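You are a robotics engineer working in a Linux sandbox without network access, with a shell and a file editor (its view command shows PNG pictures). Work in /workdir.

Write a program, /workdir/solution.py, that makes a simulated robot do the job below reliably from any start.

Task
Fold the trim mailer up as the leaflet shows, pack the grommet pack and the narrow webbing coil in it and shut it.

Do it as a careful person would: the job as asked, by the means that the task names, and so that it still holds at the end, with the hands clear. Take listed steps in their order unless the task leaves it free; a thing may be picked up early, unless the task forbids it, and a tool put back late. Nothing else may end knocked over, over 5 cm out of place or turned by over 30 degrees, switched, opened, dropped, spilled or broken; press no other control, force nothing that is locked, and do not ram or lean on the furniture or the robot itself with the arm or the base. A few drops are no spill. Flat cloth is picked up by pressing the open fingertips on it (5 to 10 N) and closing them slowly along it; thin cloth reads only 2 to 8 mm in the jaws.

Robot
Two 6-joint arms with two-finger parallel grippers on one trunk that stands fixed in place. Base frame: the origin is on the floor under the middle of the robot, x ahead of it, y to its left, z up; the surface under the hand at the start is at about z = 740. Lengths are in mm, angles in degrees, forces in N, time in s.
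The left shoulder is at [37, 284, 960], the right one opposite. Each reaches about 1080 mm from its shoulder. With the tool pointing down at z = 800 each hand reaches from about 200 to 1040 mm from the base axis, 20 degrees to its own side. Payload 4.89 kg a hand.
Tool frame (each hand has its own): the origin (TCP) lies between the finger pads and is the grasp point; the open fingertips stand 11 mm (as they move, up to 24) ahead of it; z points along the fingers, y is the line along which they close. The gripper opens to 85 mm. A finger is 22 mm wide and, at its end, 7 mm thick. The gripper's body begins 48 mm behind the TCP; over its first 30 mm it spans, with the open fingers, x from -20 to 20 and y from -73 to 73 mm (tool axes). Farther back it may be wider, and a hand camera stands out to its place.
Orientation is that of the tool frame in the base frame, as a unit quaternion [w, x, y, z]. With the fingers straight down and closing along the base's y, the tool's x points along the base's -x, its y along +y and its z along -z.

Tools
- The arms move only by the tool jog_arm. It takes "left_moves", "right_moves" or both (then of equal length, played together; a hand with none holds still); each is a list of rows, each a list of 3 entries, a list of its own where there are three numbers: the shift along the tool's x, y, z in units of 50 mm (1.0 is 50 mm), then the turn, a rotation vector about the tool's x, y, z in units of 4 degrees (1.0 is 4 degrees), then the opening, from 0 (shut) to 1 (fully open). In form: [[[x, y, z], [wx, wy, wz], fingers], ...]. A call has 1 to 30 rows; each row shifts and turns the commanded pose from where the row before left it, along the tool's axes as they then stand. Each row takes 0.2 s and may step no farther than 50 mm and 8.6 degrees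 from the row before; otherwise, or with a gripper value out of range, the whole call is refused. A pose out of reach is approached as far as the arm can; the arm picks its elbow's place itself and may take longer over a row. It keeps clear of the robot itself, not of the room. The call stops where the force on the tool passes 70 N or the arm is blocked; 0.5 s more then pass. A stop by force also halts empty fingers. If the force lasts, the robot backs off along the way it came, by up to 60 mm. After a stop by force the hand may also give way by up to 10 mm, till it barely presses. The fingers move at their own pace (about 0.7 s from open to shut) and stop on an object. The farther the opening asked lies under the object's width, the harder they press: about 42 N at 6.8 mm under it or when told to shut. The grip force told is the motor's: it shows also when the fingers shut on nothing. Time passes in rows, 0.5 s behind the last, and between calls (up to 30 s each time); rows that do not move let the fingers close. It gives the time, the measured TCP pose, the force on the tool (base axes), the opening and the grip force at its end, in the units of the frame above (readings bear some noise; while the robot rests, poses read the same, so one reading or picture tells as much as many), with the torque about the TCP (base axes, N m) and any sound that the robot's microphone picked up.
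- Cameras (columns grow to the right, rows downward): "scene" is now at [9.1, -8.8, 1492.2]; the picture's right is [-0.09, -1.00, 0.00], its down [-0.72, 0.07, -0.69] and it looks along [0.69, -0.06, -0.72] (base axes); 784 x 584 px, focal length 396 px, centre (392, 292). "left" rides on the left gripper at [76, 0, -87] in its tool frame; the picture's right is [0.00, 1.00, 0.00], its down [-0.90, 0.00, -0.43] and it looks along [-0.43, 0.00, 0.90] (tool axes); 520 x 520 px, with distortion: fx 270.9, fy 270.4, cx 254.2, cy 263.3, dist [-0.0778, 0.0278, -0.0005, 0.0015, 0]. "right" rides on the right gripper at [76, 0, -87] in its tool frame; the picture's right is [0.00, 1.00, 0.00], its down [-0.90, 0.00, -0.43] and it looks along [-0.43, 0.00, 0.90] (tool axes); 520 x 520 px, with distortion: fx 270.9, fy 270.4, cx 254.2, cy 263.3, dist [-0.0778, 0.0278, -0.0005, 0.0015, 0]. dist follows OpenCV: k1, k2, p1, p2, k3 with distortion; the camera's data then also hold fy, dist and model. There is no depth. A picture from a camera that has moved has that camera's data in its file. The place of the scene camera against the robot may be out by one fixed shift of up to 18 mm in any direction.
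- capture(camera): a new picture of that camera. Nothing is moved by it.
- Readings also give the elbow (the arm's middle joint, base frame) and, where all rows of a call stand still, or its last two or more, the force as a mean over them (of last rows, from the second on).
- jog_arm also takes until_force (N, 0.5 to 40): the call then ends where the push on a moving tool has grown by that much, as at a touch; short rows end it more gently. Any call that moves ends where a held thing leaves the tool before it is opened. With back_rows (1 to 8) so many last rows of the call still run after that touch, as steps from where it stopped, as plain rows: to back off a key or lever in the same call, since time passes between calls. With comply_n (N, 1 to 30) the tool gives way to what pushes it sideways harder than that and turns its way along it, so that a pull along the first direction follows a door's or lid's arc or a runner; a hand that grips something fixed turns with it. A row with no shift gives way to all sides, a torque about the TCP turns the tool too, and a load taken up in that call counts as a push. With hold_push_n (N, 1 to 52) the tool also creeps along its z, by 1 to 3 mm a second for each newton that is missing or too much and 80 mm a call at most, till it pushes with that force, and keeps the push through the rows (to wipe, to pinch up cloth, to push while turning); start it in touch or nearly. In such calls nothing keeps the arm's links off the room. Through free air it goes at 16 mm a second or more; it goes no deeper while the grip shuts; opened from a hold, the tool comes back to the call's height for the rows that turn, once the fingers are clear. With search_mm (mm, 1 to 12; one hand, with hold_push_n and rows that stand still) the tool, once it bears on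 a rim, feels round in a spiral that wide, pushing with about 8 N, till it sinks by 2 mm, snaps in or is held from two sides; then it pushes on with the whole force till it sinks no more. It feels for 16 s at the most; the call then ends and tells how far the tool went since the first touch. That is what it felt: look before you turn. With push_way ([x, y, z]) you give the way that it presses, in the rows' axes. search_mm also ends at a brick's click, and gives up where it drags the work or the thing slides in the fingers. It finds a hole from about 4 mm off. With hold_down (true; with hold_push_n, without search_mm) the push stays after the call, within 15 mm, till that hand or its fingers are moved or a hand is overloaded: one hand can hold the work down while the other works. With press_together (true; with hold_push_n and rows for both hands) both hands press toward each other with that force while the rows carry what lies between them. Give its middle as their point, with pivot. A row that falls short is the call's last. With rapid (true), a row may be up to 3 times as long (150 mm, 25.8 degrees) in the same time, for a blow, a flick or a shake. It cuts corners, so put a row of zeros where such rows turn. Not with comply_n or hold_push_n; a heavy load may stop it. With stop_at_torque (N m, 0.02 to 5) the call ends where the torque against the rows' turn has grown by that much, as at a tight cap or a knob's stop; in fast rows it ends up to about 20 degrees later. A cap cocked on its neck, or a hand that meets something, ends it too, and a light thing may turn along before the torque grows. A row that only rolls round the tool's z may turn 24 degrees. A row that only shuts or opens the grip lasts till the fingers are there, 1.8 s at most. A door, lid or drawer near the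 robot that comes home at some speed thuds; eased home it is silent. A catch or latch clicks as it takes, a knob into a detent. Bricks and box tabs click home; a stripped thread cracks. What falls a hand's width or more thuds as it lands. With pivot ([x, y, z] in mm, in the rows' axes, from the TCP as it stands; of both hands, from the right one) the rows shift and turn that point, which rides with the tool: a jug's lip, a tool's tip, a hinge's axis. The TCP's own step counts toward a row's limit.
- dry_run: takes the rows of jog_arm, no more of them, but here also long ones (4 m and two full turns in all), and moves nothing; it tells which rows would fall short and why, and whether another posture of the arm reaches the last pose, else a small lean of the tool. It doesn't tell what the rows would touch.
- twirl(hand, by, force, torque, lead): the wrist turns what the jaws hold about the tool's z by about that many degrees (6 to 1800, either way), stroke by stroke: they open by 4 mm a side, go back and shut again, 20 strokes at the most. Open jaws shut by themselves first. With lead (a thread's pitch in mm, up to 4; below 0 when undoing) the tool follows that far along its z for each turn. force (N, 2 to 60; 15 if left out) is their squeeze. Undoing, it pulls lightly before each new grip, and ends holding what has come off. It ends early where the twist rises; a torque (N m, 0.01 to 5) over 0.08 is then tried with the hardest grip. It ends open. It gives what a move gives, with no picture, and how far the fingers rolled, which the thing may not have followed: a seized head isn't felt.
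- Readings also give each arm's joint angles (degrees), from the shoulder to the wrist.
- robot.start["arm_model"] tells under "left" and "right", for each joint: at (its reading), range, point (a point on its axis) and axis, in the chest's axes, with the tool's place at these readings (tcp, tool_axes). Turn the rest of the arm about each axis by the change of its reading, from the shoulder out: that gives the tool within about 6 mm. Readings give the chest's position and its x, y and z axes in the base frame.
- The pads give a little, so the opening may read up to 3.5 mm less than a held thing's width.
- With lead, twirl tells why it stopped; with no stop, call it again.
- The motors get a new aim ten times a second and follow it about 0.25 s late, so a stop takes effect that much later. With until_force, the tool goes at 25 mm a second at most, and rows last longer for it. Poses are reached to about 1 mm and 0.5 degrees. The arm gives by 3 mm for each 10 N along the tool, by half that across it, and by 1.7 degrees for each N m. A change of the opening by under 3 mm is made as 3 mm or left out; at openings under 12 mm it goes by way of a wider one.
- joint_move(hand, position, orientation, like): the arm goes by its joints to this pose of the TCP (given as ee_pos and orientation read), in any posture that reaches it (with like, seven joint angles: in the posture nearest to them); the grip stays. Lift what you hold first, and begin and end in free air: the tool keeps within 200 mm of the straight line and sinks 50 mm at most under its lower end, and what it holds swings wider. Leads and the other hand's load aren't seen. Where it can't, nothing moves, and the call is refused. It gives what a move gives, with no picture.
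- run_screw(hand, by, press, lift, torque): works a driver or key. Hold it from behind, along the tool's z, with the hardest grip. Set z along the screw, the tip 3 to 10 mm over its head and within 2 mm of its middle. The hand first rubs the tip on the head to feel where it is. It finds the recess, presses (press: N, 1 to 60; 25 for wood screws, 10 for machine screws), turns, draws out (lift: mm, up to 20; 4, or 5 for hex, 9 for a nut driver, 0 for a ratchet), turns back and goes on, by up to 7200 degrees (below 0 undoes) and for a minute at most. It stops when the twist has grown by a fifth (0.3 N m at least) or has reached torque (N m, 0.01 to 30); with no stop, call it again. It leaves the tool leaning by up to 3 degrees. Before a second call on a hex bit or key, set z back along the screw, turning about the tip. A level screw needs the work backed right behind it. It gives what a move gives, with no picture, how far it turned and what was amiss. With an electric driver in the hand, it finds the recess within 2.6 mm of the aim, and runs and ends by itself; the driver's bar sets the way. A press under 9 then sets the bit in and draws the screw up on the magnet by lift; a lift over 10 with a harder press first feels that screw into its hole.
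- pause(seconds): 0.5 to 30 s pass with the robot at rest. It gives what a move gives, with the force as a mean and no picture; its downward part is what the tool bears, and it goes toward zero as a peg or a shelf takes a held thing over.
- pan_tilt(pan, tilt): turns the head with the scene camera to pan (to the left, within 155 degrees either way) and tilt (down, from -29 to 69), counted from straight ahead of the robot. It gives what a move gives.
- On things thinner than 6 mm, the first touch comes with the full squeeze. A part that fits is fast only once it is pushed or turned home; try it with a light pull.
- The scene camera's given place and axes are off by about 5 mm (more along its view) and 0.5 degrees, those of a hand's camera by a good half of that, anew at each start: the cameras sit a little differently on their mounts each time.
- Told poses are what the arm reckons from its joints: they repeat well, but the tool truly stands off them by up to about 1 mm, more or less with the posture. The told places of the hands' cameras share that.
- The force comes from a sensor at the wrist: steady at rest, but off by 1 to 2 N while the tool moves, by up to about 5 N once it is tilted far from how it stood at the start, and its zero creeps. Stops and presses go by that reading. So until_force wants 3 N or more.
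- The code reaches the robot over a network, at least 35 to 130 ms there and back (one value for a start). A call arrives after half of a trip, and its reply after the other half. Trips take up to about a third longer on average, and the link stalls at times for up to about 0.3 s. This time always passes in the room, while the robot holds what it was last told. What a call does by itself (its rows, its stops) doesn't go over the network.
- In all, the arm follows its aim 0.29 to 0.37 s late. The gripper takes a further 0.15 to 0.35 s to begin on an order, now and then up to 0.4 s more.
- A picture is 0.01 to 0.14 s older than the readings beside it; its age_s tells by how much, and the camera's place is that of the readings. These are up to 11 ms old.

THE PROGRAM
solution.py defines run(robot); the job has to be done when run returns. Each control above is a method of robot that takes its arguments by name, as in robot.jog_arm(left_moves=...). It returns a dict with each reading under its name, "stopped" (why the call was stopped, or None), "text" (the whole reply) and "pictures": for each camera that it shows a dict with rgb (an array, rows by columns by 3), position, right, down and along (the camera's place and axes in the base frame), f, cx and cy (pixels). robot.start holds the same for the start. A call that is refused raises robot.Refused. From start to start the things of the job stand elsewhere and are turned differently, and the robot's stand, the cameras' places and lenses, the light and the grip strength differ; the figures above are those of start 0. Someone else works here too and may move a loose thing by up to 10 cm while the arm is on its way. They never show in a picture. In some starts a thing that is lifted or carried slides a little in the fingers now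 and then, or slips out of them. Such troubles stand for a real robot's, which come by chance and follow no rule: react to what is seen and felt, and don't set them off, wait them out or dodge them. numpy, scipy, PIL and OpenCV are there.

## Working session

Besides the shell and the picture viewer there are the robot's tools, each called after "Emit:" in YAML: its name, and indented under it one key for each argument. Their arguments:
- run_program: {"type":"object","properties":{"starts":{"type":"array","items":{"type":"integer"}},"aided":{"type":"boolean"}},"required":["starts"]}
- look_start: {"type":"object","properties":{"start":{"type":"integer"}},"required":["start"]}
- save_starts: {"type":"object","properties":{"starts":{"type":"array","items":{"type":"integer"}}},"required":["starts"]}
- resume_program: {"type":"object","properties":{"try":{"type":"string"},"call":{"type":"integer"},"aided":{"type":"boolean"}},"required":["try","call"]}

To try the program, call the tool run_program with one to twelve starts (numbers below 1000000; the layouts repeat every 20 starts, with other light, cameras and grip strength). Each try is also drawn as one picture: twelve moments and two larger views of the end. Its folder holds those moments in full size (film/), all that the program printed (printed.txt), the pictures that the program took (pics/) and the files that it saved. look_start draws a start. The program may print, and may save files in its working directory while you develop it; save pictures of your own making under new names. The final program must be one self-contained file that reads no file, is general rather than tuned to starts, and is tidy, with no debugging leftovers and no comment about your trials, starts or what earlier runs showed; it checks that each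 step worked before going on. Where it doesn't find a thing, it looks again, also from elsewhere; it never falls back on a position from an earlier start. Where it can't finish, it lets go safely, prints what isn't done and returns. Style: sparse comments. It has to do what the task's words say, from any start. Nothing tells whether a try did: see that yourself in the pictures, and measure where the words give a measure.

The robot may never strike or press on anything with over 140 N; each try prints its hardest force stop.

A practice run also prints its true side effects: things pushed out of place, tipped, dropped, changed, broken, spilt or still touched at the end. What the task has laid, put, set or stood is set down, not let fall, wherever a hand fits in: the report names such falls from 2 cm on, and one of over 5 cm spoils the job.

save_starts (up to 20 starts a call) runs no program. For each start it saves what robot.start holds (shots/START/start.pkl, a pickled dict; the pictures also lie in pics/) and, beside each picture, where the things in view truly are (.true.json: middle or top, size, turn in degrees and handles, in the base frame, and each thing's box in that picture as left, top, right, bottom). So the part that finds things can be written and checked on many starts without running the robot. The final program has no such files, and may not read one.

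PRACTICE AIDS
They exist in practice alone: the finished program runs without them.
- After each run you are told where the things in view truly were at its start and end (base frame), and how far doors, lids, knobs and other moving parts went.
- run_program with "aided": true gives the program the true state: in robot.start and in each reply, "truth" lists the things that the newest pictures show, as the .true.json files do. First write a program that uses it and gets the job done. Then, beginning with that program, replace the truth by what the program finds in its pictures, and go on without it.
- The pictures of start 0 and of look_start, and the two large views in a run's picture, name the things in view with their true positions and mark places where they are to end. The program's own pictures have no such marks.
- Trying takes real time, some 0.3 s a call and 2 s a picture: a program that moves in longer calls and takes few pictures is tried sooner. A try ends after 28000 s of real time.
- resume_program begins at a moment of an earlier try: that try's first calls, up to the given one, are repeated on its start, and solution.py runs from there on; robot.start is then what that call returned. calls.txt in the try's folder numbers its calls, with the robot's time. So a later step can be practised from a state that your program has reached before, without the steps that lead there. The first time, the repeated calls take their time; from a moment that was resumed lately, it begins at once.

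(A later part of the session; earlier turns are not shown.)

```bash
cd /workdir; cat src/a_geom.py src/c_rig.py src/d_job.py
```

```text
"""Folds a roll-end mailer from its flat blank, packs two articles in it and shuts it."""
from collections import Counter, namedtuple
from functools import partial

import cv2
import numpy as np
from scipy.optimize import least_squares
from scipy.spatial.transform import Rotation

LEFT, RIGHT = -1, 1
SIDES = {LEFT: 'left', RIGHT: 'right'}
UP = np.array([0., 0., 1.])
OPEN = 85.
CARD = 2.8
BENCH_Z, BENCH_DEPTH = 740., 390.


class Failure(Exception):
    pass


def vec(*a):
    return np.array(a, float)


def unit(a):
    a = np.asarray(a, float)
    return a / np.linalg.norm(a)


def sind(a):
    return np.sin(np.radians(a))


def cosd(a):
    return np.cos(np.radians(a))


def wrap(a, period=360.):
    return (a + period / 2) % period - period / 2


def sweep(start, end, step):
    return np.linspace(start, end, int(abs(end - start) / step - 1e-6) + 2)[1:]


def spin(axis, angle):
    return Rotation.from_rotvec(unit(axis) * np.radians(angle)).as_matrix()


def turn_between(a, b):
    return Rotation.from_matrix(a.T @ b).as_rotvec()


def heading(angle):
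    return vec(cosd(angle), sind(angle), 0)


def attitude(lean=(1, 0), tilt=0., camera=(0, -1)):
    """Tool axes, the wrist leaning by tilt toward lean and the camera on the side named."""
    upright = np.column_stack([unit([*camera, 0]), np.cross(-UP, unit([*camera, 0])), -UP])
    return spin(np.cross(UP, [*lean, 0]), tilt) @ upright


def leaning(side, tilt, toward=0., roll=None):
    """The wrist leaning out to one side, swung toward the back by toward; the camera in front."""
    roll = toward if roll is None else roll
    return attitude((side * cosd(toward), sind(toward)), tilt, (side * sind(roll), -cosd(roll)))


def tip_reach(gap):
    """How far the fingertips stand ahead of the TCP."""
    return np.sqrt(57.5 ** 2 - (gap / 2 - 5.7) ** 2) - 33.


class Pose(namedtuple('Pose', 'tcp rot gap')):
    def shifted(self, shift):
        return self._replace(tcp=self.tcp + shift)

    def backed(self, way):
        return self.shifted(-way * self.rot[:, 2])

    def tip(self, finger=0):
        return self.tcp + self.rot @ [0, finger * self.gap / 2, tip_reach(self.gap)]


class Frame:
    """A place on the bench. For the mailer: u to the right, v toward the lid, z up from the bench."""

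    def __init__(self, origin, yaw):
        self.origin, self.yaw = np.array(origin, float), wrap(yaw)
        self.axes = spin(UP, yaw)

    def point(self, p):
        return self.origin + np.asarray(p, float) @ self.axes.T

    def local(self, p):
        return (np.asarray(p, float) - self.origin) @ self.axes

    def pose(self, tip, rot, gap=0., finger=0):
        """The pose that puts the point between the fingertips, or the tip of one pad, at tip."""
        rot = self.axes @ rot
        return Pose(self.point(tip) - rot @ [0, finger * gap / 2, tip_reach(gap)], rot, gap)


# The die cut: each panel's parent, a point and the way of its crease, and its outline.
WALL_V, LID_V, TUCK_V = 56.4, 114., 223.8
OUTER_U, TOP_U, INNER_U, END_U, EAR_U, WING_U = 93.4, 151.3, 158.1, 212., 89.9, 81.9
RIM_Z = 60.7


def mirrored(half):
    return half + [(-u, v) for u, v in half[::-1]]


def die_cut():
    panels = {
        'base': (None, None, None, mirrored([(OUTER_U, -WALL_V), (OUTER_U, WALL_V)])),
        'front': ('base', (0, -WALL_V), (-1, 0), mirrored(
            [(EAR_U, -WALL_V), (EAR_U, -113), (10.5, -113), (9, -107.5), (4.5, -103.5)])),
        'back': ('base', (0, WALL_V), (1, 0), mirrored([(EAR_U, WALL_V), (EAR_U, LID_V)])),
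        'lid': ('back', (0, LID_V), (1, 0), mirrored([(WING_U, LID_V), (WING_U, TUCK_V)])),
        'tuck': ('lid', (0, TUCK_V), (1, 0), mirrored(
            [(76.5, TUCK_V), (76.5, 254), (74, 264), (66, 272), (56, 275)])),
    }
    ear = [(EAR_U, 59), (137, 59), (141, 63), (141, 95.5), (116, 109), (EAR_U, 111)]
    for s in (LEFT, RIGHT):
        def add(name, parent, u, outline):
            panels[name, s] = (parent, (s * u, 0), (0, -s), [(s * a, b) for a, b in outline])
        add('front ear', 'front', EAR_U, [(u, -v) for u, v in ear])
        add('back ear', 'back', EAR_U, ear)
        add('outer', 'base', OUTER_U, [(OUTER_U, -57), (TOP_U, -57), (TOP_U, 57), (OUTER_U, 57)])
        add('top', ('outer', s), TOP_U, [(TOP_U, -53), (INNER_U, -53), (INNER_U, 53), (TOP_U, 53)])
        add('inner', ('top', s), INNER_U, [
            (INNER_U, -53), (END_U, -49.8), (END_U, -40), (215, -38), (215, -21), (END_U, -19),
            (END_U, 19), (215, 21), (215, 38), (END_U, 40), (END_U, 49.8), (INNER_U, 53)])
        add('wing', 'lid', WING_U, [(WING_U, 116.5), (89, 118), (97, 123), (107, 133), (118, 147),
                                    (129.5, 164), (129.5, 200), (WING_U, 216.5)])
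    return panels


PANELS = die_cut()


def fold(angles):
    """For each panel the turn and shift that take its flat place to its folded one."""
    placed = {}
    for name, (parent, point, way, _) in PANELS.items():
        if parent is None:
            placed[name] = np.eye(3), vec(0, 0, CARD / 2)
            continue
        rot, shift = placed[parent]
        bend, point = spin([*way, 0], angles.get(name, 0.)), vec(*point, 0)
        placed[name] = rot @ bend, shift + rot @ (point - bend @ point)
    return placed


def outlines(angles):
    return {name: np.pad(PANELS[name][3], ((0, 0), (0, 1))) @ rot.T + shift
            for name, (rot, shift) in fold(angles).items()}


def spot_on(panel, spot, angles):
    """Where a point of the flat blank lies once folded, and how its panel is turned."""
    rot, shift = fold(angles)[panel]
    return rot @ vec(*spot, 0) + shift, rot


def standoff(rot, normal, finger=0):
    """How far from a face the tip of one pad, or of both when shut, is as the finger touches it."""
    corners = [(x * a, y * b, z) for x, y, z in ((11, 7, 0), (7.5, 12.5, -7), (11, 7, -10))
               for a in (1, -1) for b in ((0, finger) if finger else (1, -1))]
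    return -(corners @ rot.T @ normal).min()


# ---------------------------------------------------------------- the robot

DOWN = np.diag([-1., 1., -1.])


def split_turn(rot):
    """The tool's lean off the vertical, and its roll away from camera-toward-the-robot."""
    axis = np.cross(-UP, rot[:, 2])
    lean = axis / max(np.linalg.norm(axis), 1e-9) * np.arccos(np.clip(-rot[2, 2], -1, 1))
    level = Rotation.from_rotvec(-lean).as_matrix() @ rot
    return np.r_[lean, np.arctan2(-level[1, 0], -level[0, 0])]


def join_turn(turn):
    return Rotation.from_rotvec(turn[:3]).as_matrix() @ spin(UP, np.degrees(turn[3])) @ DOWN


def glide(start, goal, step):
    """Poses along a straight line; the wrist never rolls round by the far side."""
    a, b = split_turn(start.rot), split_turn(goal.rot)
    count = int(max(np.linalg.norm(goal.tcp - start.tcp) / step - 1e-6, 0)) + 1
    while True:
        poses = [Pose(start.tcp + (goal.tcp - start.tcp) * t, join_turn(a + (b - a) * t), goal.gap)
                 for t in np.linspace(0, 1, count + 1)]
        if all(np.linalg.norm(turn_between(p.rot, q.rot)) < np.radians(8.4) for p, q in zip(poses, poses[1:])):
            return poses[1:]
        count += 1


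class Rig:
    def __init__(self, robot):
        self.robot, self.reading = robot, robot.start
        self.mounts = {name: np.zeros(6) for name in ('scene', 'left', 'right')}
        self.aim = {side: self.pose(side) for side in SIDES}
        self.zero = {side: np.zeros(3) for side in SIDES}
        self.clicks = 0

    def read(self, side, what):
        return np.array(self.reading[f'{SIDES[side]}_{what}'], float)

    def pose(self, side):
        rot = Rotation.from_quat(np.roll(self.read(side, 'orientation'), -1)).as_matrix()
        return Pose(self.read(side, 'ee_pos'), rot, float(np.clip(self.read(side, 'width'), 0, OPEN)))

    def width(self, side):
        return float(self.read(side, 'width'))

    def force(self, side):
        return self.read(side, 'wrist_force') - self.zero[side]

    def tare(self, side):
        self.zero[side] = self.read(side, 'wrist_force')

    def rebase(self, side):
        self.aim[side] = self.pose(side)._replace(gap=self.aim[side].gap)

    def wait(self, seconds):
        while seconds > 0:
            self.reading = self.robot.pause(seconds=float(np.clip(seconds, .5, 30)))
            seconds -= 30

    def look(self, camera):
        name = SIDES.get(camera, camera)
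        return View(name, self.robot.capture(camera=name)['pictures'][name], self.mounts[name])

    def play(self, paths, **options):
        """Runs one row for each pose. Returns why the robot stopped early, if it did."""
        length = max(map(len, paths.values()))
        paths = {side: path + path[-1:] * (length - len(path)) for side, path in paths.items()}
        for first in range(0, length, 30):
            moves = {}
            for side, path in paths.items():
                rows = moves[SIDES[side] + '_moves'] = []
                for pose in path[first:first + 30]:
                    last, self.aim[side] = self.aim[side], pose
                    rows.append([((pose.tcp - last.tcp) @ last.rot / 50).tolist(),
                                 (np.degrees(turn_between(last.rot, pose.rot)) / 4).tolist(),
                                 float(np.clip(pose.gap / OPEN, 0, 1))])
            self.reading = self.robot.jog_arm(**moves, **options)
            self.clicks += self.reading['text'].count('click')
            if self.reading['stopped']:
                for side in paths:
                    self.rebase(side)
                return self.reading['stopped']
        return None

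    def path(self, side, poses, step):
        ends = [self.aim[side], *poses]
        return [pose for a, b in zip(ends, ends[1:]) for pose in glide(a, b, step)]

    def follow(self, goals, step):
        """Runs through the poses; card that slips out from between the fingers is no reason to stop."""
        for _ in range(4):
            paths = {side: self.path(side, poses, step) for side, poses in goals.items()}
            stopped = self.play(paths)
            if not stopped:
                return
            if 'left the tool' not in stopped:
                break
            print('resumed after', stopped[:40])  # dev
            goals = {side: path[np.argmin([np.linalg.norm(pose.tcp - self.aim[side].tcp) for pose in path]):]
                     for side, path in paths.items()}
        raise Failure(stopped)

    def push(self, side, *poses, step=12.):
        """A move in touch with the work."""
        self.follow({side: poses}, step)

    def travel(self, goals, step=48.):
        """A move of one hand or both through free air."""
        self.follow(goals, step)
        for side, poses in goals.items():
            self.rebase(side)
            self.tare(side)
            if np.linalg.norm(self.aim[side].tcp - poses[-1].tcp) > 20:
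                raise Failure(f'the {SIDES[side]} hand did not get where it was sent')

    def move(self, side, *poses, step=48.):
        self.travel({side: poses}, step)

    def grip(self, side, gap):
        self.play({side: [self.aim[side]._replace(gap=gap)]})
        return self.width(side)

    def feel(self, side, shift, step=2., newtons=4.):
        """Moves on until something is touched; tells whether it was."""
        return bool(self.play({side: self.path(side, [self.aim[side].shifted(shift)], step)}, until_force=newtons))

    def bear(self, side, load, slack=3., tries=3):
        """Leans on what the fingers touch with this force, by the arm's own give."""
        for _ in range(tries):
            missing = load + self.force(side)
            if np.linalg.norm(missing) < slack:
                break
            rot = self.aim[side].rot
            self.push(side, self.aim[side].shifted(rot @ (missing @ rot * [.2, .2, .33])), step=4.)
        return -self.force(side) @ unit(load)


# ---------------------------------------------------------------- the job

OVERHANG = 32.
SETTLE = 8.
GRIP_Z = 7.5
BLANK = np.vstack(list(outlines({}).values()))
NOOK = vec(141, 57, 0)

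Flap = namedtuple('Flap', 'panel spot outward crease gap')
Step = namedtuple('Step', 'name action goal check', defaults=[None])


def rolled(angle):
    """The fingers straight down, the camera turned this far from the front toward the right."""
    return attitude(camera=(sind(angle), -cosd(angle)))


def in_reach(side, point, slack=0.):
    return np.hypot(point[0] - 60, point[1] + side * 420) < 880 + slack


class Job:
    def __init__(self, robot):
        self.rig = Rig(robot)
        self.box, self.bench, self.holder = Frame([700, 0, BENCH_Z], 0), None, None
        self.angles, self.level, self.views = {}, {}, {}
        self.places, self.packed = dict.fromkeys(ARTICLES), {}

    def rest_pose(self, side):
        return Frame([430, 0, BENCH_Z], -90).pose((side * 450, 0, 270), rolled(0), OPEN)

    def mark_articles(self, view):
        for article, place in self.places.items():
            self.places[article] = find_article(view, article, self.box, self.angles) or place

    def misfit(self, views, frame=None, angles=None):
        others = [place for place in self.places.values() if place]
        return max(misfit(view, frame or self.box, angles or self.angles, self.bench, others) for view in views)

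    def depth(self, u=0., v=0.):
        """How far in from the front edge of the bench a point of the mailer is."""
        return self.bench.local(self.box.point((u, v, 0)))[1]

    def find_blank(self):
        rig = self.rig
        rig.travel({side: [self.rest_pose(side)] for side in SIDES})
        for pan, tilt in ((0, 46), (12, 50), (-12, 42)):
            rig.reading = rig.robot.pan_tilt(pan=pan, tilt=tilt)
            view = rig.look('scene')
            frame, score = search_card(view, self.box, {})
            if score > .6:
                self.box = fit_card([view], frame, {}, reaches=(6, 4, 3))[0]
                self.mark_articles(view)
                return view
        raise Failure('the blank was not found')

    def view_blank(self, roll, height):
        middle = self.box.point((0, 30, 0))
        over = Frame([min(middle[0], 740), np.clip(middle[1], -120, 120), middle[2]], -90)
        self.rig.travel({side: [over.pose((side * 140, 0, height), attitude(
            (side, 0), 12, (side * sind(roll), -cosd(roll))))] for side in SIDES})
        return [self.rig.look(side) for side in SIDES]

    def survey_blank(self, calibrate=False):
        """Looks at the flat blank from above; its known outline can also true up the hand cameras."""
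        for roll, height in ((-15, 190), (-15, 230), (20, 260)):
            views = self.view_blank(roll, height)
            frame, score = max((search_card(view, self.box, {}) for view in views), key=lambda found: found[1])
            if score > .4:
                self.box = frame
                views += self.view_blank(80, 170) if calibrate else []
                self.box, _, support = fit_card(views, frame, {}, calibrate=SIDES.values() if calibrate else ())
                for view in views:
                    self.bench = self.bench or find_bench_edge(view, self.box)
                self.note('surveyed', None, self.box.origin, round(self.box.yaw, 1), sum(support.values()), self.bench and round(self.misfit(views), 1))
                if self.bench and sum(support.values()) > 70 * len(views) and self.misfit(views) < 15:
                    return
            self.find_blank()
        raise Failure('the blank was not seen clearly from above')

    def work_place(self):
        return Frame(self.bench.point((0, 113 - OVERHANG, 0)), self.bench.yaw)

    def blank_way(self, turn):
        """The blank's places as it turns and goes to the front edge, clear of the back of the bench."""
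        def home(yaw):
            depths = (BLANK @ spin(UP, yaw - self.bench.yaw).T)[:, 1]
            return vec(0, min(-OVERHANG - depths.min(), BENCH_DEPTH - depths.max(), 135), 0)
        away = self.bench.local(self.box.origin) - home(self.box.yaw)
        count = int(max(abs(turn) / 6, np.linalg.norm(away) / 12, 2)) + 1
        return [Frame(self.bench.point(home(self.box.yaw + turn * t) + away * (1 - t) ** 2), self.box.yaw + turn * t)
                for t in np.linspace(0, 1, count + 1)]

    def plan_shift(self):
        """Picks two opposite nooks of the blank, one for each hand, and the way they can take it."""
        wanted, plans = wrap(self.bench.yaw - self.box.yaw), []
        for signs in ((1, 1, 0), (1, -1, 0), (-1, 1, 0), (-1, -1, 0)):
            nooks = {side: side * NOOK * signs for side in SIDES}
            slant = wrap(self.box.yaw + 90 + np.degrees(np.arctan2(*nooks[RIGHT][1::-1])))
            turn = np.clip(slant + wanted, -72, 72) - slant
            way = self.blank_way(turn)
            if abs(slant) < 75 and abs(turn) > min(abs(wanted), 15) - 1e-3 and all(
                    in_reach(side, place.point(nooks[side] * 1.15)) for side in SIDES for place in way):
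                plans.append((abs(turn) - abs(slant + turn / 2) / 100, nooks, way, turn))
        return max(plans, key=lambda plan: plan[0])[1:] if plans else None

    def touch_down(self, side, pose, *before):
        self.rig.move(side, *before, pose.shifted(6 * UP))
        if not self.rig.feel(side, -14 * UP):
            raise Failure('the fingers touched nothing where they were to press')

    def draw_nearer(self):
        """Slides the blank toward the robot under a fingertip."""
        rig, side = self.rig, RIGHT if self.box.origin[1] < 0 else LEFT
        pose = Frame(self.box.origin, -90).pose((0, 0, CARD), attitude((0, -1), 25))
        rig.move(-side, self.rest_pose(-side))
        self.touch_down(side, pose, pose.shifted(60 * UP))
        rig.bear(side, -9 * UP, tries=1)
        way = self.work_place().origin - self.box.origin
        pull = unit(way) * min(1.5 * np.linalg.norm(way), 110)
        rig.push(side, rig.aim[side].shifted(pull), step=10.)
        rig.move(side, rig.aim[side].shifted(40 * UP))
        self.box = Frame(self.box.origin + .6 * pull, self.box.yaw)

    def shift_blank(self, nooks, way, turn):
        """Steers the blank between two fingertips set on the bench beside it."""
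        rig = self.rig
        quarter = round(wrap(self.bench.yaw - self.box.yaw - turn / 2) / 90)
        half = vec(11, 7, 0) if quarter % 2 else vec(7, 11, 0)

        def pose(side, place, play, z):
            tip = nooks[side] + np.sign(nooks[side]) * (half + play)
            return place.pose(tip + (z - place.origin[2]) * UP, rolled(90 * quarter))
        z = self.box.origin[2]
        rig.travel({side: [pose(side, way[0], 8, z + height) for height in (70, 7)] for side in SIDES})
        if self.misfit([rig.look(side) for side in SIDES]) > 8:
            return rig.travel({side: [rig.aim[side].shifted(60 * UP)] for side in SIDES})
        for side in SIDES:
            on_bench = self.bench.local(rig.aim[side].tip())[1] > 10
            if side not in self.level and on_bench and rig.feel(side, -14 * UP):
                self.level[side] = rig.pose(side).tip()[2]
        if not self.level:
            raise Failure('the bench top was not felt')
        self.bench.origin[2] = z = min(self.level.values())
        low = {side: min(self.level.get(side, z), z + 1.5) + .5 for side in SIDES}
        rig.play({side: rig.path(side, [pose(side, way[0], 8, low[side])]
                                 + [pose(side, place, 1.5, low[side]) for place in way], 50.) for side in SIDES})
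        rig.travel({side: [pose(side, way[-1], 4, z + height) for height in (2, 40)] for side in SIDES})
        self.box = Frame([*way[-1].origin[:2], z], way[-1].yaw)

    def lined_up(self):
        off = self.work_place().local(self.box.origin)
        return self.level and abs(off[0]) < 20 and abs(off[1]) < 8 and abs(wrap(self.box.yaw - self.bench.yaw)) < 3

    def line_up(self):
        """Brings the blank square to the front edge of the bench, its front wall overhanging."""
        scene, rough = self.find_blank(), self.box
        self.survey_blank(calibrate=True)
        self.state()
        if np.linalg.norm(self.box.origin - rough.origin) < 45:
            scene.mount[:3] += (self.box.origin - rough.origin) @ scene.axes
            self.mark_articles(scene)
        for _ in range(14):
            if self.clear_way(self.blank_way(wrap(self.bench.yaw - self.box.yaw))):
                self.survey_blank()
            elif self.lined_up():
                return
            else:
                plan = self.plan_shift()
                self.shift_blank(*plan) if plan else self.draw_nearer()
                self.survey_blank(calibrate=self.lined_up())
        raise Failure('the blank could not be lined up')

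    def standby(self, side):
        return self.box.pose((side * 240, -40, 150), leaning(side, 15))

    def stand_by(self):
        """Takes the hands that hold nothing to where they see the mailer; returns which they are."""
        free = [side for side in SIDES if side != self.holder]
        goals = {side: [self.standby(side)] for side in free
                 if np.linalg.norm(self.rig.aim[side].tcp - self.standby(side).tcp) > 15}
        if goals:
            self.rig.travel(goals)
        return free

    def withdraw(self):
        """Sets down or lets go of what the hands hold and backs them away, from any pose."""
        rig = self.rig
        for side in sorted(SIDES, key=lambda side: side == self.holder):
            rig.aim[side] = rig.pose(side)
            if rig.read(side, 'gripper_force') > 5 and rig.width(side) > 2:
                if rig.width(side) > 45:
                    rig.feel(side, -150 * UP, step=5., newtons=6.)
                rig.grip(side, min(rig.width(side) + 16, OPEN))
            lifted = rig.aim[side].shifted(15 * UP * (side == self.holder))
            if np.linalg.norm(lifted.tcp - self.standby(side).tcp) > 30 and self.box.local(lifted.tcp)[2] < 260:
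                rig.play({side: rig.path(side, [lifted, lifted.backed(90), lifted.backed(90).shifted(60 * UP)], 30.)})
        self.holder = None

    def fit(self, views, frame, angles, loose=()):
        hinged = ['front', 'back'] if 'front' in angles else ['back', 'lid']
        if ('outer', LEFT) in angles:
            hinged = ['lid'] if angles['lid'] < 75 else []
        loose = [name for name in angles if name in hinged or name in loose]
        frame, angles, support = fit_card(views, frame, angles, loose)
        seen = sum(support.values()) > 25 * len(views)
        self.note('fit', None, frame.origin[:2], round(frame.yaw, 1), {k: round(angles[k]) for k in loose}, sum(support.values()), [round(self.misfit([v], frame, angles), 1) for v in views])
        return self.misfit(views, frame, angles) if seen else np.inf, frame, angles

    def locate(self, goal=None):
        """Finds the mailer anew, and how far the creases named in goal have come toward it."""
        goal = goal or {}
        shapes = [{**self.angles, **{name: share * angle + (1 - share) * self.angles.get(name, 0.)
                                     for name, angle in goal.items()}} for share in np.linspace(1, 0, 8 if goal else 1)]
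        for tolerance in (7, 12, 25):
            self.views = {side: self.rig.look(side) for side in self.stand_by()}
            views, scene = list(self.views.values()), self.rig.look('scene')
            best = self.fit(views, self.box, shapes[0])
            self.dump(views + [scene], *best[1:])
            if best[0] > 7:
                places = [search_card(scene, self.box, shape, range(-45, 46, 3))[0] for shape in (shapes[0], shapes[-1])]
                for frame in [self.box, *places]:
                    shape = min(shapes, key=lambda angles: self.misfit(views, frame, angles))
                    other = self.fit(views, frame, shape, () if shape is shapes[0] else goal)
                    best = other if other[0] < .7 * best[0] - 1 else best
            if best[0] < tolerance:
                _, self.box, self.angles = best
                return self.mark_articles(scene)
            self.unpin()
        raise Failure('the mailer was not seen in a shape that it could have')
```

```bash
cd /workdir; cat src/e_fold.py
```

```text
    # ------------------------------------------------------------ creasing

    def on_floor(self, u, v, rot):
        return self.box.pose((u, v, CARD + standoff(rot, UP)), rot)

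    def hold(self, side, pose, newtons=32., over=110.):
        """Pins the mailer to the bench."""
        rig = self.rig
        self.unpin()
        rig.move(side, pose.shifted(over * UP))
        if (change := self.misfit([rig.look(-side)])) > 25:
            raise Failure('the mailer is no longer where it was seen')
        self.note('hover', None, round(change, 1))
        self.touch_down(side, pose)
        self.holder = side
        rig.bear(side, -newtons * UP, slack=4., tries=2)
        rig.play({side: [rig.aim[side]] * 3}, hold_push_n=newtons + float(np.clip(rig.zero[side][2], -6, 6)),
                 hold_down=True, push_way=(-UP @ rig.aim[side].rot).tolist())
        self.note('held', side, rig.zero[side])
        if rig.force(side)[2] < newtons / 2:
            raise Failure('the mailer could not be held down')

    def hold_floor(self, side):
        if self.holder != side:
            self.hold(side, self.on_floor(side * 4, 11, leaning(side, 26, -40, 42)))

    def let_go(self, side, rise):
        rig = self.rig
        rig.push(side, rig.aim[side]._replace(tcp=rig.pose(side).tcp + 3 * UP), step=5.)
        rig.move(side, rig.aim[side].shifted(rise * UP), self.standby(side))

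    def unpin(self, rise=110.):
        if self.holder:
            side, self.holder = self.holder, None
            self.let_go(side, rise)

    def at_face(self, panel, spot, angles, rot, gap=0., finger=0, press=0.):
        """The pose whose fingertip touches the outer face of a panel at this spot."""
        point, turn = spot_on(panel, spot, {**self.angles, **angles})
        normal = -turn[:, 2]
        return self.box.pose(point + normal * (CARD / 2 + standoff(rot, normal, finger) - press), rot, gap, finger)

    def at_edge(self, flap, angle, rot, overlap=0., depth=0.):
        """The pose whose outer pad lies behind the flap's free edge, reaching overlap past it."""
        point, turn = spot_on(flap.panel, flap.spot, {**self.angles, flap.crease: angle})
        outward, inner = turn @ unit([*flap.outward, 0]), turn[:, 2]
        tip = point - depth * outward - inner * min(overlap / 5, CARD / 2)
        tip = tip + overlap * (rot[:, 2] if rot[:, 2] @ inner < 0 else -outward)
        return self.box.pose(tip, rot, flap.gap, np.sign(rot[:2, 1] @ flap.outward))

    def pry(self, side, flap, rot, newtons):
        """Bends a flap up by the friction of one pad on its edge, so that it stays a little off the bench."""
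        rig, outward = self.rig, unit([*flap.outward, 0])
        start = self.at_edge(flap, 0, rot, depth=-8)
        self.touch_down(side, start, start.shifted(70 * UP))
        if not rig.feel(side, self.box.axes @ (-16 * outward + .2 * UP), step=1.5):
            raise Failure('the edge of a flap was not felt')
        miss = rig.aim[side].tcp - self.at_edge(flap, 0, rot).tcp
        self.note('edge', side, miss)
        depth, last = 0., 0.
        for angle in (0, 2, 4.5, 8, 13, 20, 30, 45):
            turn = spot_on(flap.panel, flap.spot, {flap.crease: last})[1]
            bearing = rig.force(side) @ self.box.axes @ turn @ outward
            if 5 < last < 25 and bearing < 1.5:
                raise Failure('the flap slipped off the pad')
            depth += np.clip(.3 * (newtons * cosd(2 * last) - bearing), -1., 2.)
            rig.push(side, *[self.at_edge(flap, a, rot, depth=depth).shifted(miss)
                             for a in sweep(last, angle, 5)], step=4. + last / 2)
            last = angle
            self.note('pry %d %.1f %.1f' % (angle, depth, bearing), side)
        rig.push(side, *[self.at_edge(flap, a, rot, depth=depth).shifted(miss) for a in sweep(45, 14, 8)],
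                 self.at_edge(flap, 12, rot, depth=-12), step=25.)
        self.note('pried')

    def swing(self, side, flap, rot, start, end, overlap=14.):
        """Carries a flap round its crease on the face of one pad."""
        self.rig.push(side, *[self.at_edge(flap, a, rot, overlap, np.interp(a, (45, 70), (1., 0)))
                              for a in (start, *sweep(start, end, 6))], step=25.)
        self.note('swung %d' % end, side)

    def lift_back(self):
        """Swings the back wall over by the edge of a wing, which leaves room for the fingers behind it."""
        rig, angle = self.rig, max(self.angles.get('back', 0.) - 4, 6.5)
        flap, rot = Flap(('wing', RIGHT), (113, 209.5), (0, 1), 'back', 60.), attitude((0, 1), 25, (1, 0))
        start = self.at_edge(flap, angle, rot, 14, -10)
        if angle < 10:
            self.angles = {}
            corner = flap._replace(spot=(111, 206.4), outward=(.33, .94))
            self.pry(RIGHT, corner, attitude(corner.outward, 12, (.94, -.33)), 7.)
        else:
            rig.move(RIGHT, start.shifted(self.box.axes @ vec(70, 25, 30)))
        rig.move(RIGHT, start)
        self.swing(RIGHT, flap, rot, angle, 60)
        self.swing(RIGHT, flap, rot, 60, 136, 22.)
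        self.swing(RIGHT, flap, rot, 136, 60, 22.)
        rig.move(RIGHT, rig.aim[RIGHT].shifted(self.box.axes @ vec(75, 15, -10)))

    def behind_back(self, side, angle, height):
        return self.at_face('back', (side * 72, WALL_V + height), {'back': angle}, leaning(side, 62, 30, 0))

    def raise_back(self):
        """Card springs back by nearly half, so the wall is held bent far over for a while."""
        rig = self.rig
        self.hold(LEFT, self.on_floor(10, -40, attitude((0, -1), 58)), over=60.)
        if self.angles.get('back', 0.) < 55:
            self.lift_back()

        def pose(angle):
            return self.behind_back(RIGHT, angle, 46)
        rig.move(RIGHT, pose(46).backed(80), pose(46))
        self.note('behind', RIGHT)
        rig.push(RIGHT, *map(pose, [*sweep(46, 136, 8), *sweep(136, 147, 4)]), step=25.)
        rig.wait(SETTLE)
        self.note('waited', RIGHT)
        rig.push(RIGHT, *map(pose, sweep(147, 70, 10)), step=25.)
        rig.move(RIGHT, rig.aim[RIGHT].backed(100), self.standby(RIGHT))
        self.unpin(60.)

    def raise_front(self):
        if self.depth(35, -113) > -20:
            return self.draw_nearer()
        rig, angle = self.rig, max(self.angles.get('front', 0.) - 15, -4)
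        self.hold(LEFT, self.on_floor(-45, 13, leaning(LEFT, 15, -30, 0)))
        flap, rot = Flap('front', (35, -113), (0, -1), 'front', 40.), attitude((0, -1), 35, (1, 0))
        start = self.at_edge(flap, angle, rot, 14, -8)
        rig.move(RIGHT, *[start.shifted(self.box.axes @ way) for way in ((30, -20, 70), (0, -5, 15), (0, 0, 0))])
        self.swing(RIGHT, flap, rot, angle, 136)
        self.swing(RIGHT, flap, rot, 136, 146)
        rig.wait(SETTLE)
        self.note('waited')
        self.swing(RIGHT, flap, rot, 146, 70)
        rig.move(RIGHT, rig.aim[RIGHT].shifted(self.box.axes @ vec(0, -25, 45)))

    def fold_ear(self, side, wall):
        """Sweeps an ear round with the shut fingertips, far enough for it to stay square."""
        rig, ear, rear = self.rig, (wall + ' ear', side), wall == 'back'
        outward = vec(0, 1 if rear else -1, 0)

        def pose(angle):
            rot = leaning(side, 49, np.interp(angle, (0, 90), (10, -20))) if rear else leaning(side, 21)
            return self.at_face(ear, (side * 129, outward[1] * (WALL_V + 12)), {ear: angle}, rot)
        self.hold_floor(-side)
        start = pose(0).shifted(self.box.axes @ outward * 28)
        rig.move(side, start.backed(80), start)
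        rig.push(side, *map(pose, sweep(0, 160, 15)), step=20.)
        rig.wait(3)
        self.note('ear', side)
        rig.push(side, *map(pose, sweep(160, 70, 20)), step=25.)
        rig.move(side, rig.aim[side].shifted(self.box.axes @ vec(side * 40 * rear, -15 * rear, 60)), self.standby(side))

    def square_walls(self, side):
        """Pushes the front and back walls upright again; the work on the ears leaves them leaning out."""
        rig = self.rig

        def front(angle):
            return self.at_face('front', (side * 55, -WALL_V - 42), {'front': angle}, attitude((side * .5, -1), 30))

        def back(angle):
            return self.behind_back(side, angle, 42)
        self.hold_floor(-side)
        behind = back(62).backed(80)
        for pose, way in ((front, [front(58).shifted(70 * UP)]),
                          (back, [behind.shifted(self.box.axes @ vec(side * 40, -20, 30)), behind])):
            rig.move(side, *way, pose(60))
            rig.push(side, *map(pose, sweep(60, 94, 9)), step=20.)
            rig.wait(2)
            rig.push(side, *map(pose, sweep(94, 60, 17)), step=25.)
            rig.move(side, *way[::-1], self.standby(side))

    def at_brink(self):
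        return all(self.depth(side * 133, -WALL_V) < -13 for side in SIDES)

    def draw_to_edge(self, side):
        """Slides the mailer by the foot of its front wall till the side flaps overhang the bench."""
        rig, rot = self.rig, leaning(side, 15, 60, 0)
        slant = self.depth(100) - self.depth(-100)
        foot = vec(np.clip(slant, -20, 20), CARD / 2 - WALL_V + standoff(rot, vec(0, 1, 0)), 6 + standoff(rot, UP))
        way = vec(0, max(35 - abs(slant) / 2, 26) - self.depth(), 0)

        def pose(*shift):
            return self.box.pose(foot + shift, rot)
        self.unpin()
        rig.move(side, pose(0, 25, 110), pose(0, 25, 25), pose(0, 6, 0))
        rig.push(side, pose(*way), step=9.)
        self.box = Frame(self.box.point(way), self.box.yaw)
        rig.move(side, pose(0, 20, 10), pose(0, 20, 110), self.standby(side))

    def raise_side(self, side):
        """Lifts a side wall by its overhanging front edge and brings the open jaws in behind it."""
        rig, rot, wall = self.rig, leaning(side, 50, -57, 33), ('outer', side)

        def pose(angle):
            slope = rot[:, 2] @ vec(-side * sind(angle), 0, cosd(angle))
            return self.at_face(wall, (side * 133, angle / 9 - 56), {wall: angle}, rot, press=min(11 * slope, 0))
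        rig.move(side, *[pose(-8).shifted(self.box.axes @ way) for way in ((0, -40, 50), (0, -25, 0), (0, 0, 0))])
        rig.push(side, *map(pose, sweep(-8, 92, 8)), step=20.)
        self.note('side 92', side)
        rig.push(side, *map(pose, sweep(92, 35, 8)), step=20.)
        start = self.rolling(side, 40, 0).shifted(self.box.axes @ vec(side * 28, 0, 0))
        rig.move(side, rig.aim[side].shifted(self.box.axes @ vec(side * 10, -35, -5)),
                 start.shifted(self.box.axes @ vec(side * 15, -90, 0)), start)
        rig.push(side, *[self.rolling(side, a, 0) for a in sweep(40, 90, 10)], step=25.)
        rig.push(side, *[self.rolling(side, 90, a) for a in sweep(0, 100, 8)], step=20.)

    def regain_side(self, side):
        """Stands up a side wall that has sprung back half rolled."""
        rot = leaning(side, 45)

        def pose(u, z):
            return self.box.pose((side * u, -5, z), rot, 58., side * np.sign(rot[0, 1]))
        self.rig.move(side, pose(190, 70), pose(170, 30))
        self.rig.push(side, pose(OUTER_U + 5, 34), self.rolling(side, 90, 100), step=15.)

    def rolling(self, side, outer, bend):
        """The inner finger on the inner wall, bent over this far, and the outer one backing the outer wall."""
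        top = min(.8 * bend, 94.)
        angles = {('outer', side): outer, ('top', side): top, ('inner', side): bend - top}
        lean = np.interp(bend, (100, 155), (35, 0))
        rot = leaning(side, lean)
        finger = -side * np.sign(rot[0, 1])
        tip = self.box.local(self.at_face(('inner', side), (side * 195, -5), angles, rot, 56., finger).tip(finger))
        gap = 56. if bend < 80 else (OUTER_U + CARD / 2 - side * tip[0]) / cosd(lean)
        return self.box.pose(tip, rot, gap, finger)

    def astride(self, side, lean, gap, out=0.):
        """The jaws over a rolled side wall, the outer pad against it."""
        rot = leaning(side, lean)
        return self.box.pose((side * (OUTER_U + CARD / 2 + out), -5, 24), rot, gap, side * np.sign(rot[0, 1]))

    def rock(self, side, leans, until):
        for lean in leans:
            if not until():
                self.rig.push(side, self.astride(side, lean, self.rig.width(side), max(lean, 0) / 3)._replace(gap=0.))
                self.note('rock', side, lean, self.rig.width(side), self.rig.clicks)
        self.rig.push(side, self.astride(side, 0, min(self.rig.width(side), 10))._replace(gap=0.))
        return until()

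    def pinch_side(self, side):
        """Squeezes the roll flat. Rocking outward eases its tabs over the floor, rocking inward into their slots."""
        rig, clicks = self.rig, self.rig.clicks
        for _ in range(3):
            rig.push(side, self.astride(side, 0, 26), self.astride(side, -3, 23, 1.2))
            rig.push(side, self.astride(side, -3, 21, 1.2)._replace(gap=0.))
            if (self.rock(side, (1, 4, 7, 10), lambda: rig.width(side) < 12)
                    and self.rock(side, (-3, -6, -9, -12), lambda: rig.clicks > clicks)):
                break
        if not 6 < rig.width(side) < 12:
            raise Failure(f'the {SIDES[side]} wall would not roll flat')

    def fold_side(self, side):
        rig, begun = self.rig, self.angles.get(('top', side), 0.) > 20
        if not (begun or self.at_brink()):
            return self.draw_to_edge(side)
        self.hold_floor(-side)
        self.regain_side(side) if begun else self.raise_side(side)
        self.note('roll 100', side)
        rig.push(side, *[self.rolling(side, 90, a) for a in sweep(100, 150, 4)], step=20.)
        self.note('roll 150', side)
        self.pinch_side(side)
        rig.grip(side, 24)
        top = self.box.pose((side * 88, -5, 63), leaning(side, 0))
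        rig.move(side, rig.aim[side].shifted(48 * UP))
        self.touch_down(side, top, top.shifted(10 * UP))
        self.note('top', side)
        rig.bear(side, -30 * UP, tries=4)
        self.note('seated', side, rig.clicks)
        self.let_go(side, 20.)
        self.unpin()
        self.angles.update(front=88., back=88.)

    def slide_back(self, side):
        """Takes the box by a side wall and sets it well onto the bench."""
        rig, grip = self.rig, self.box.pose((side * 90, -5, 35), leaning(side, 0), 10.)._replace(gap=30.)
        rig.move(side, grip.shifted(45 * UP), grip)
        if not 6 < rig.grip(side, 0) < 13:
            raise Failure('the side wall was not gripped')
        way = self.bench.axes @ vec(0, 95 - self.depth(), 0)
        rig.push(side, rig.aim[side].shifted(way), step=15.)
        self.box = Frame(self.box.origin + way, self.box.yaw)
        rig.grip(side, 30)
        rig.move(side, rig.aim[side].shifted(50 * UP), self.standby(side))
```

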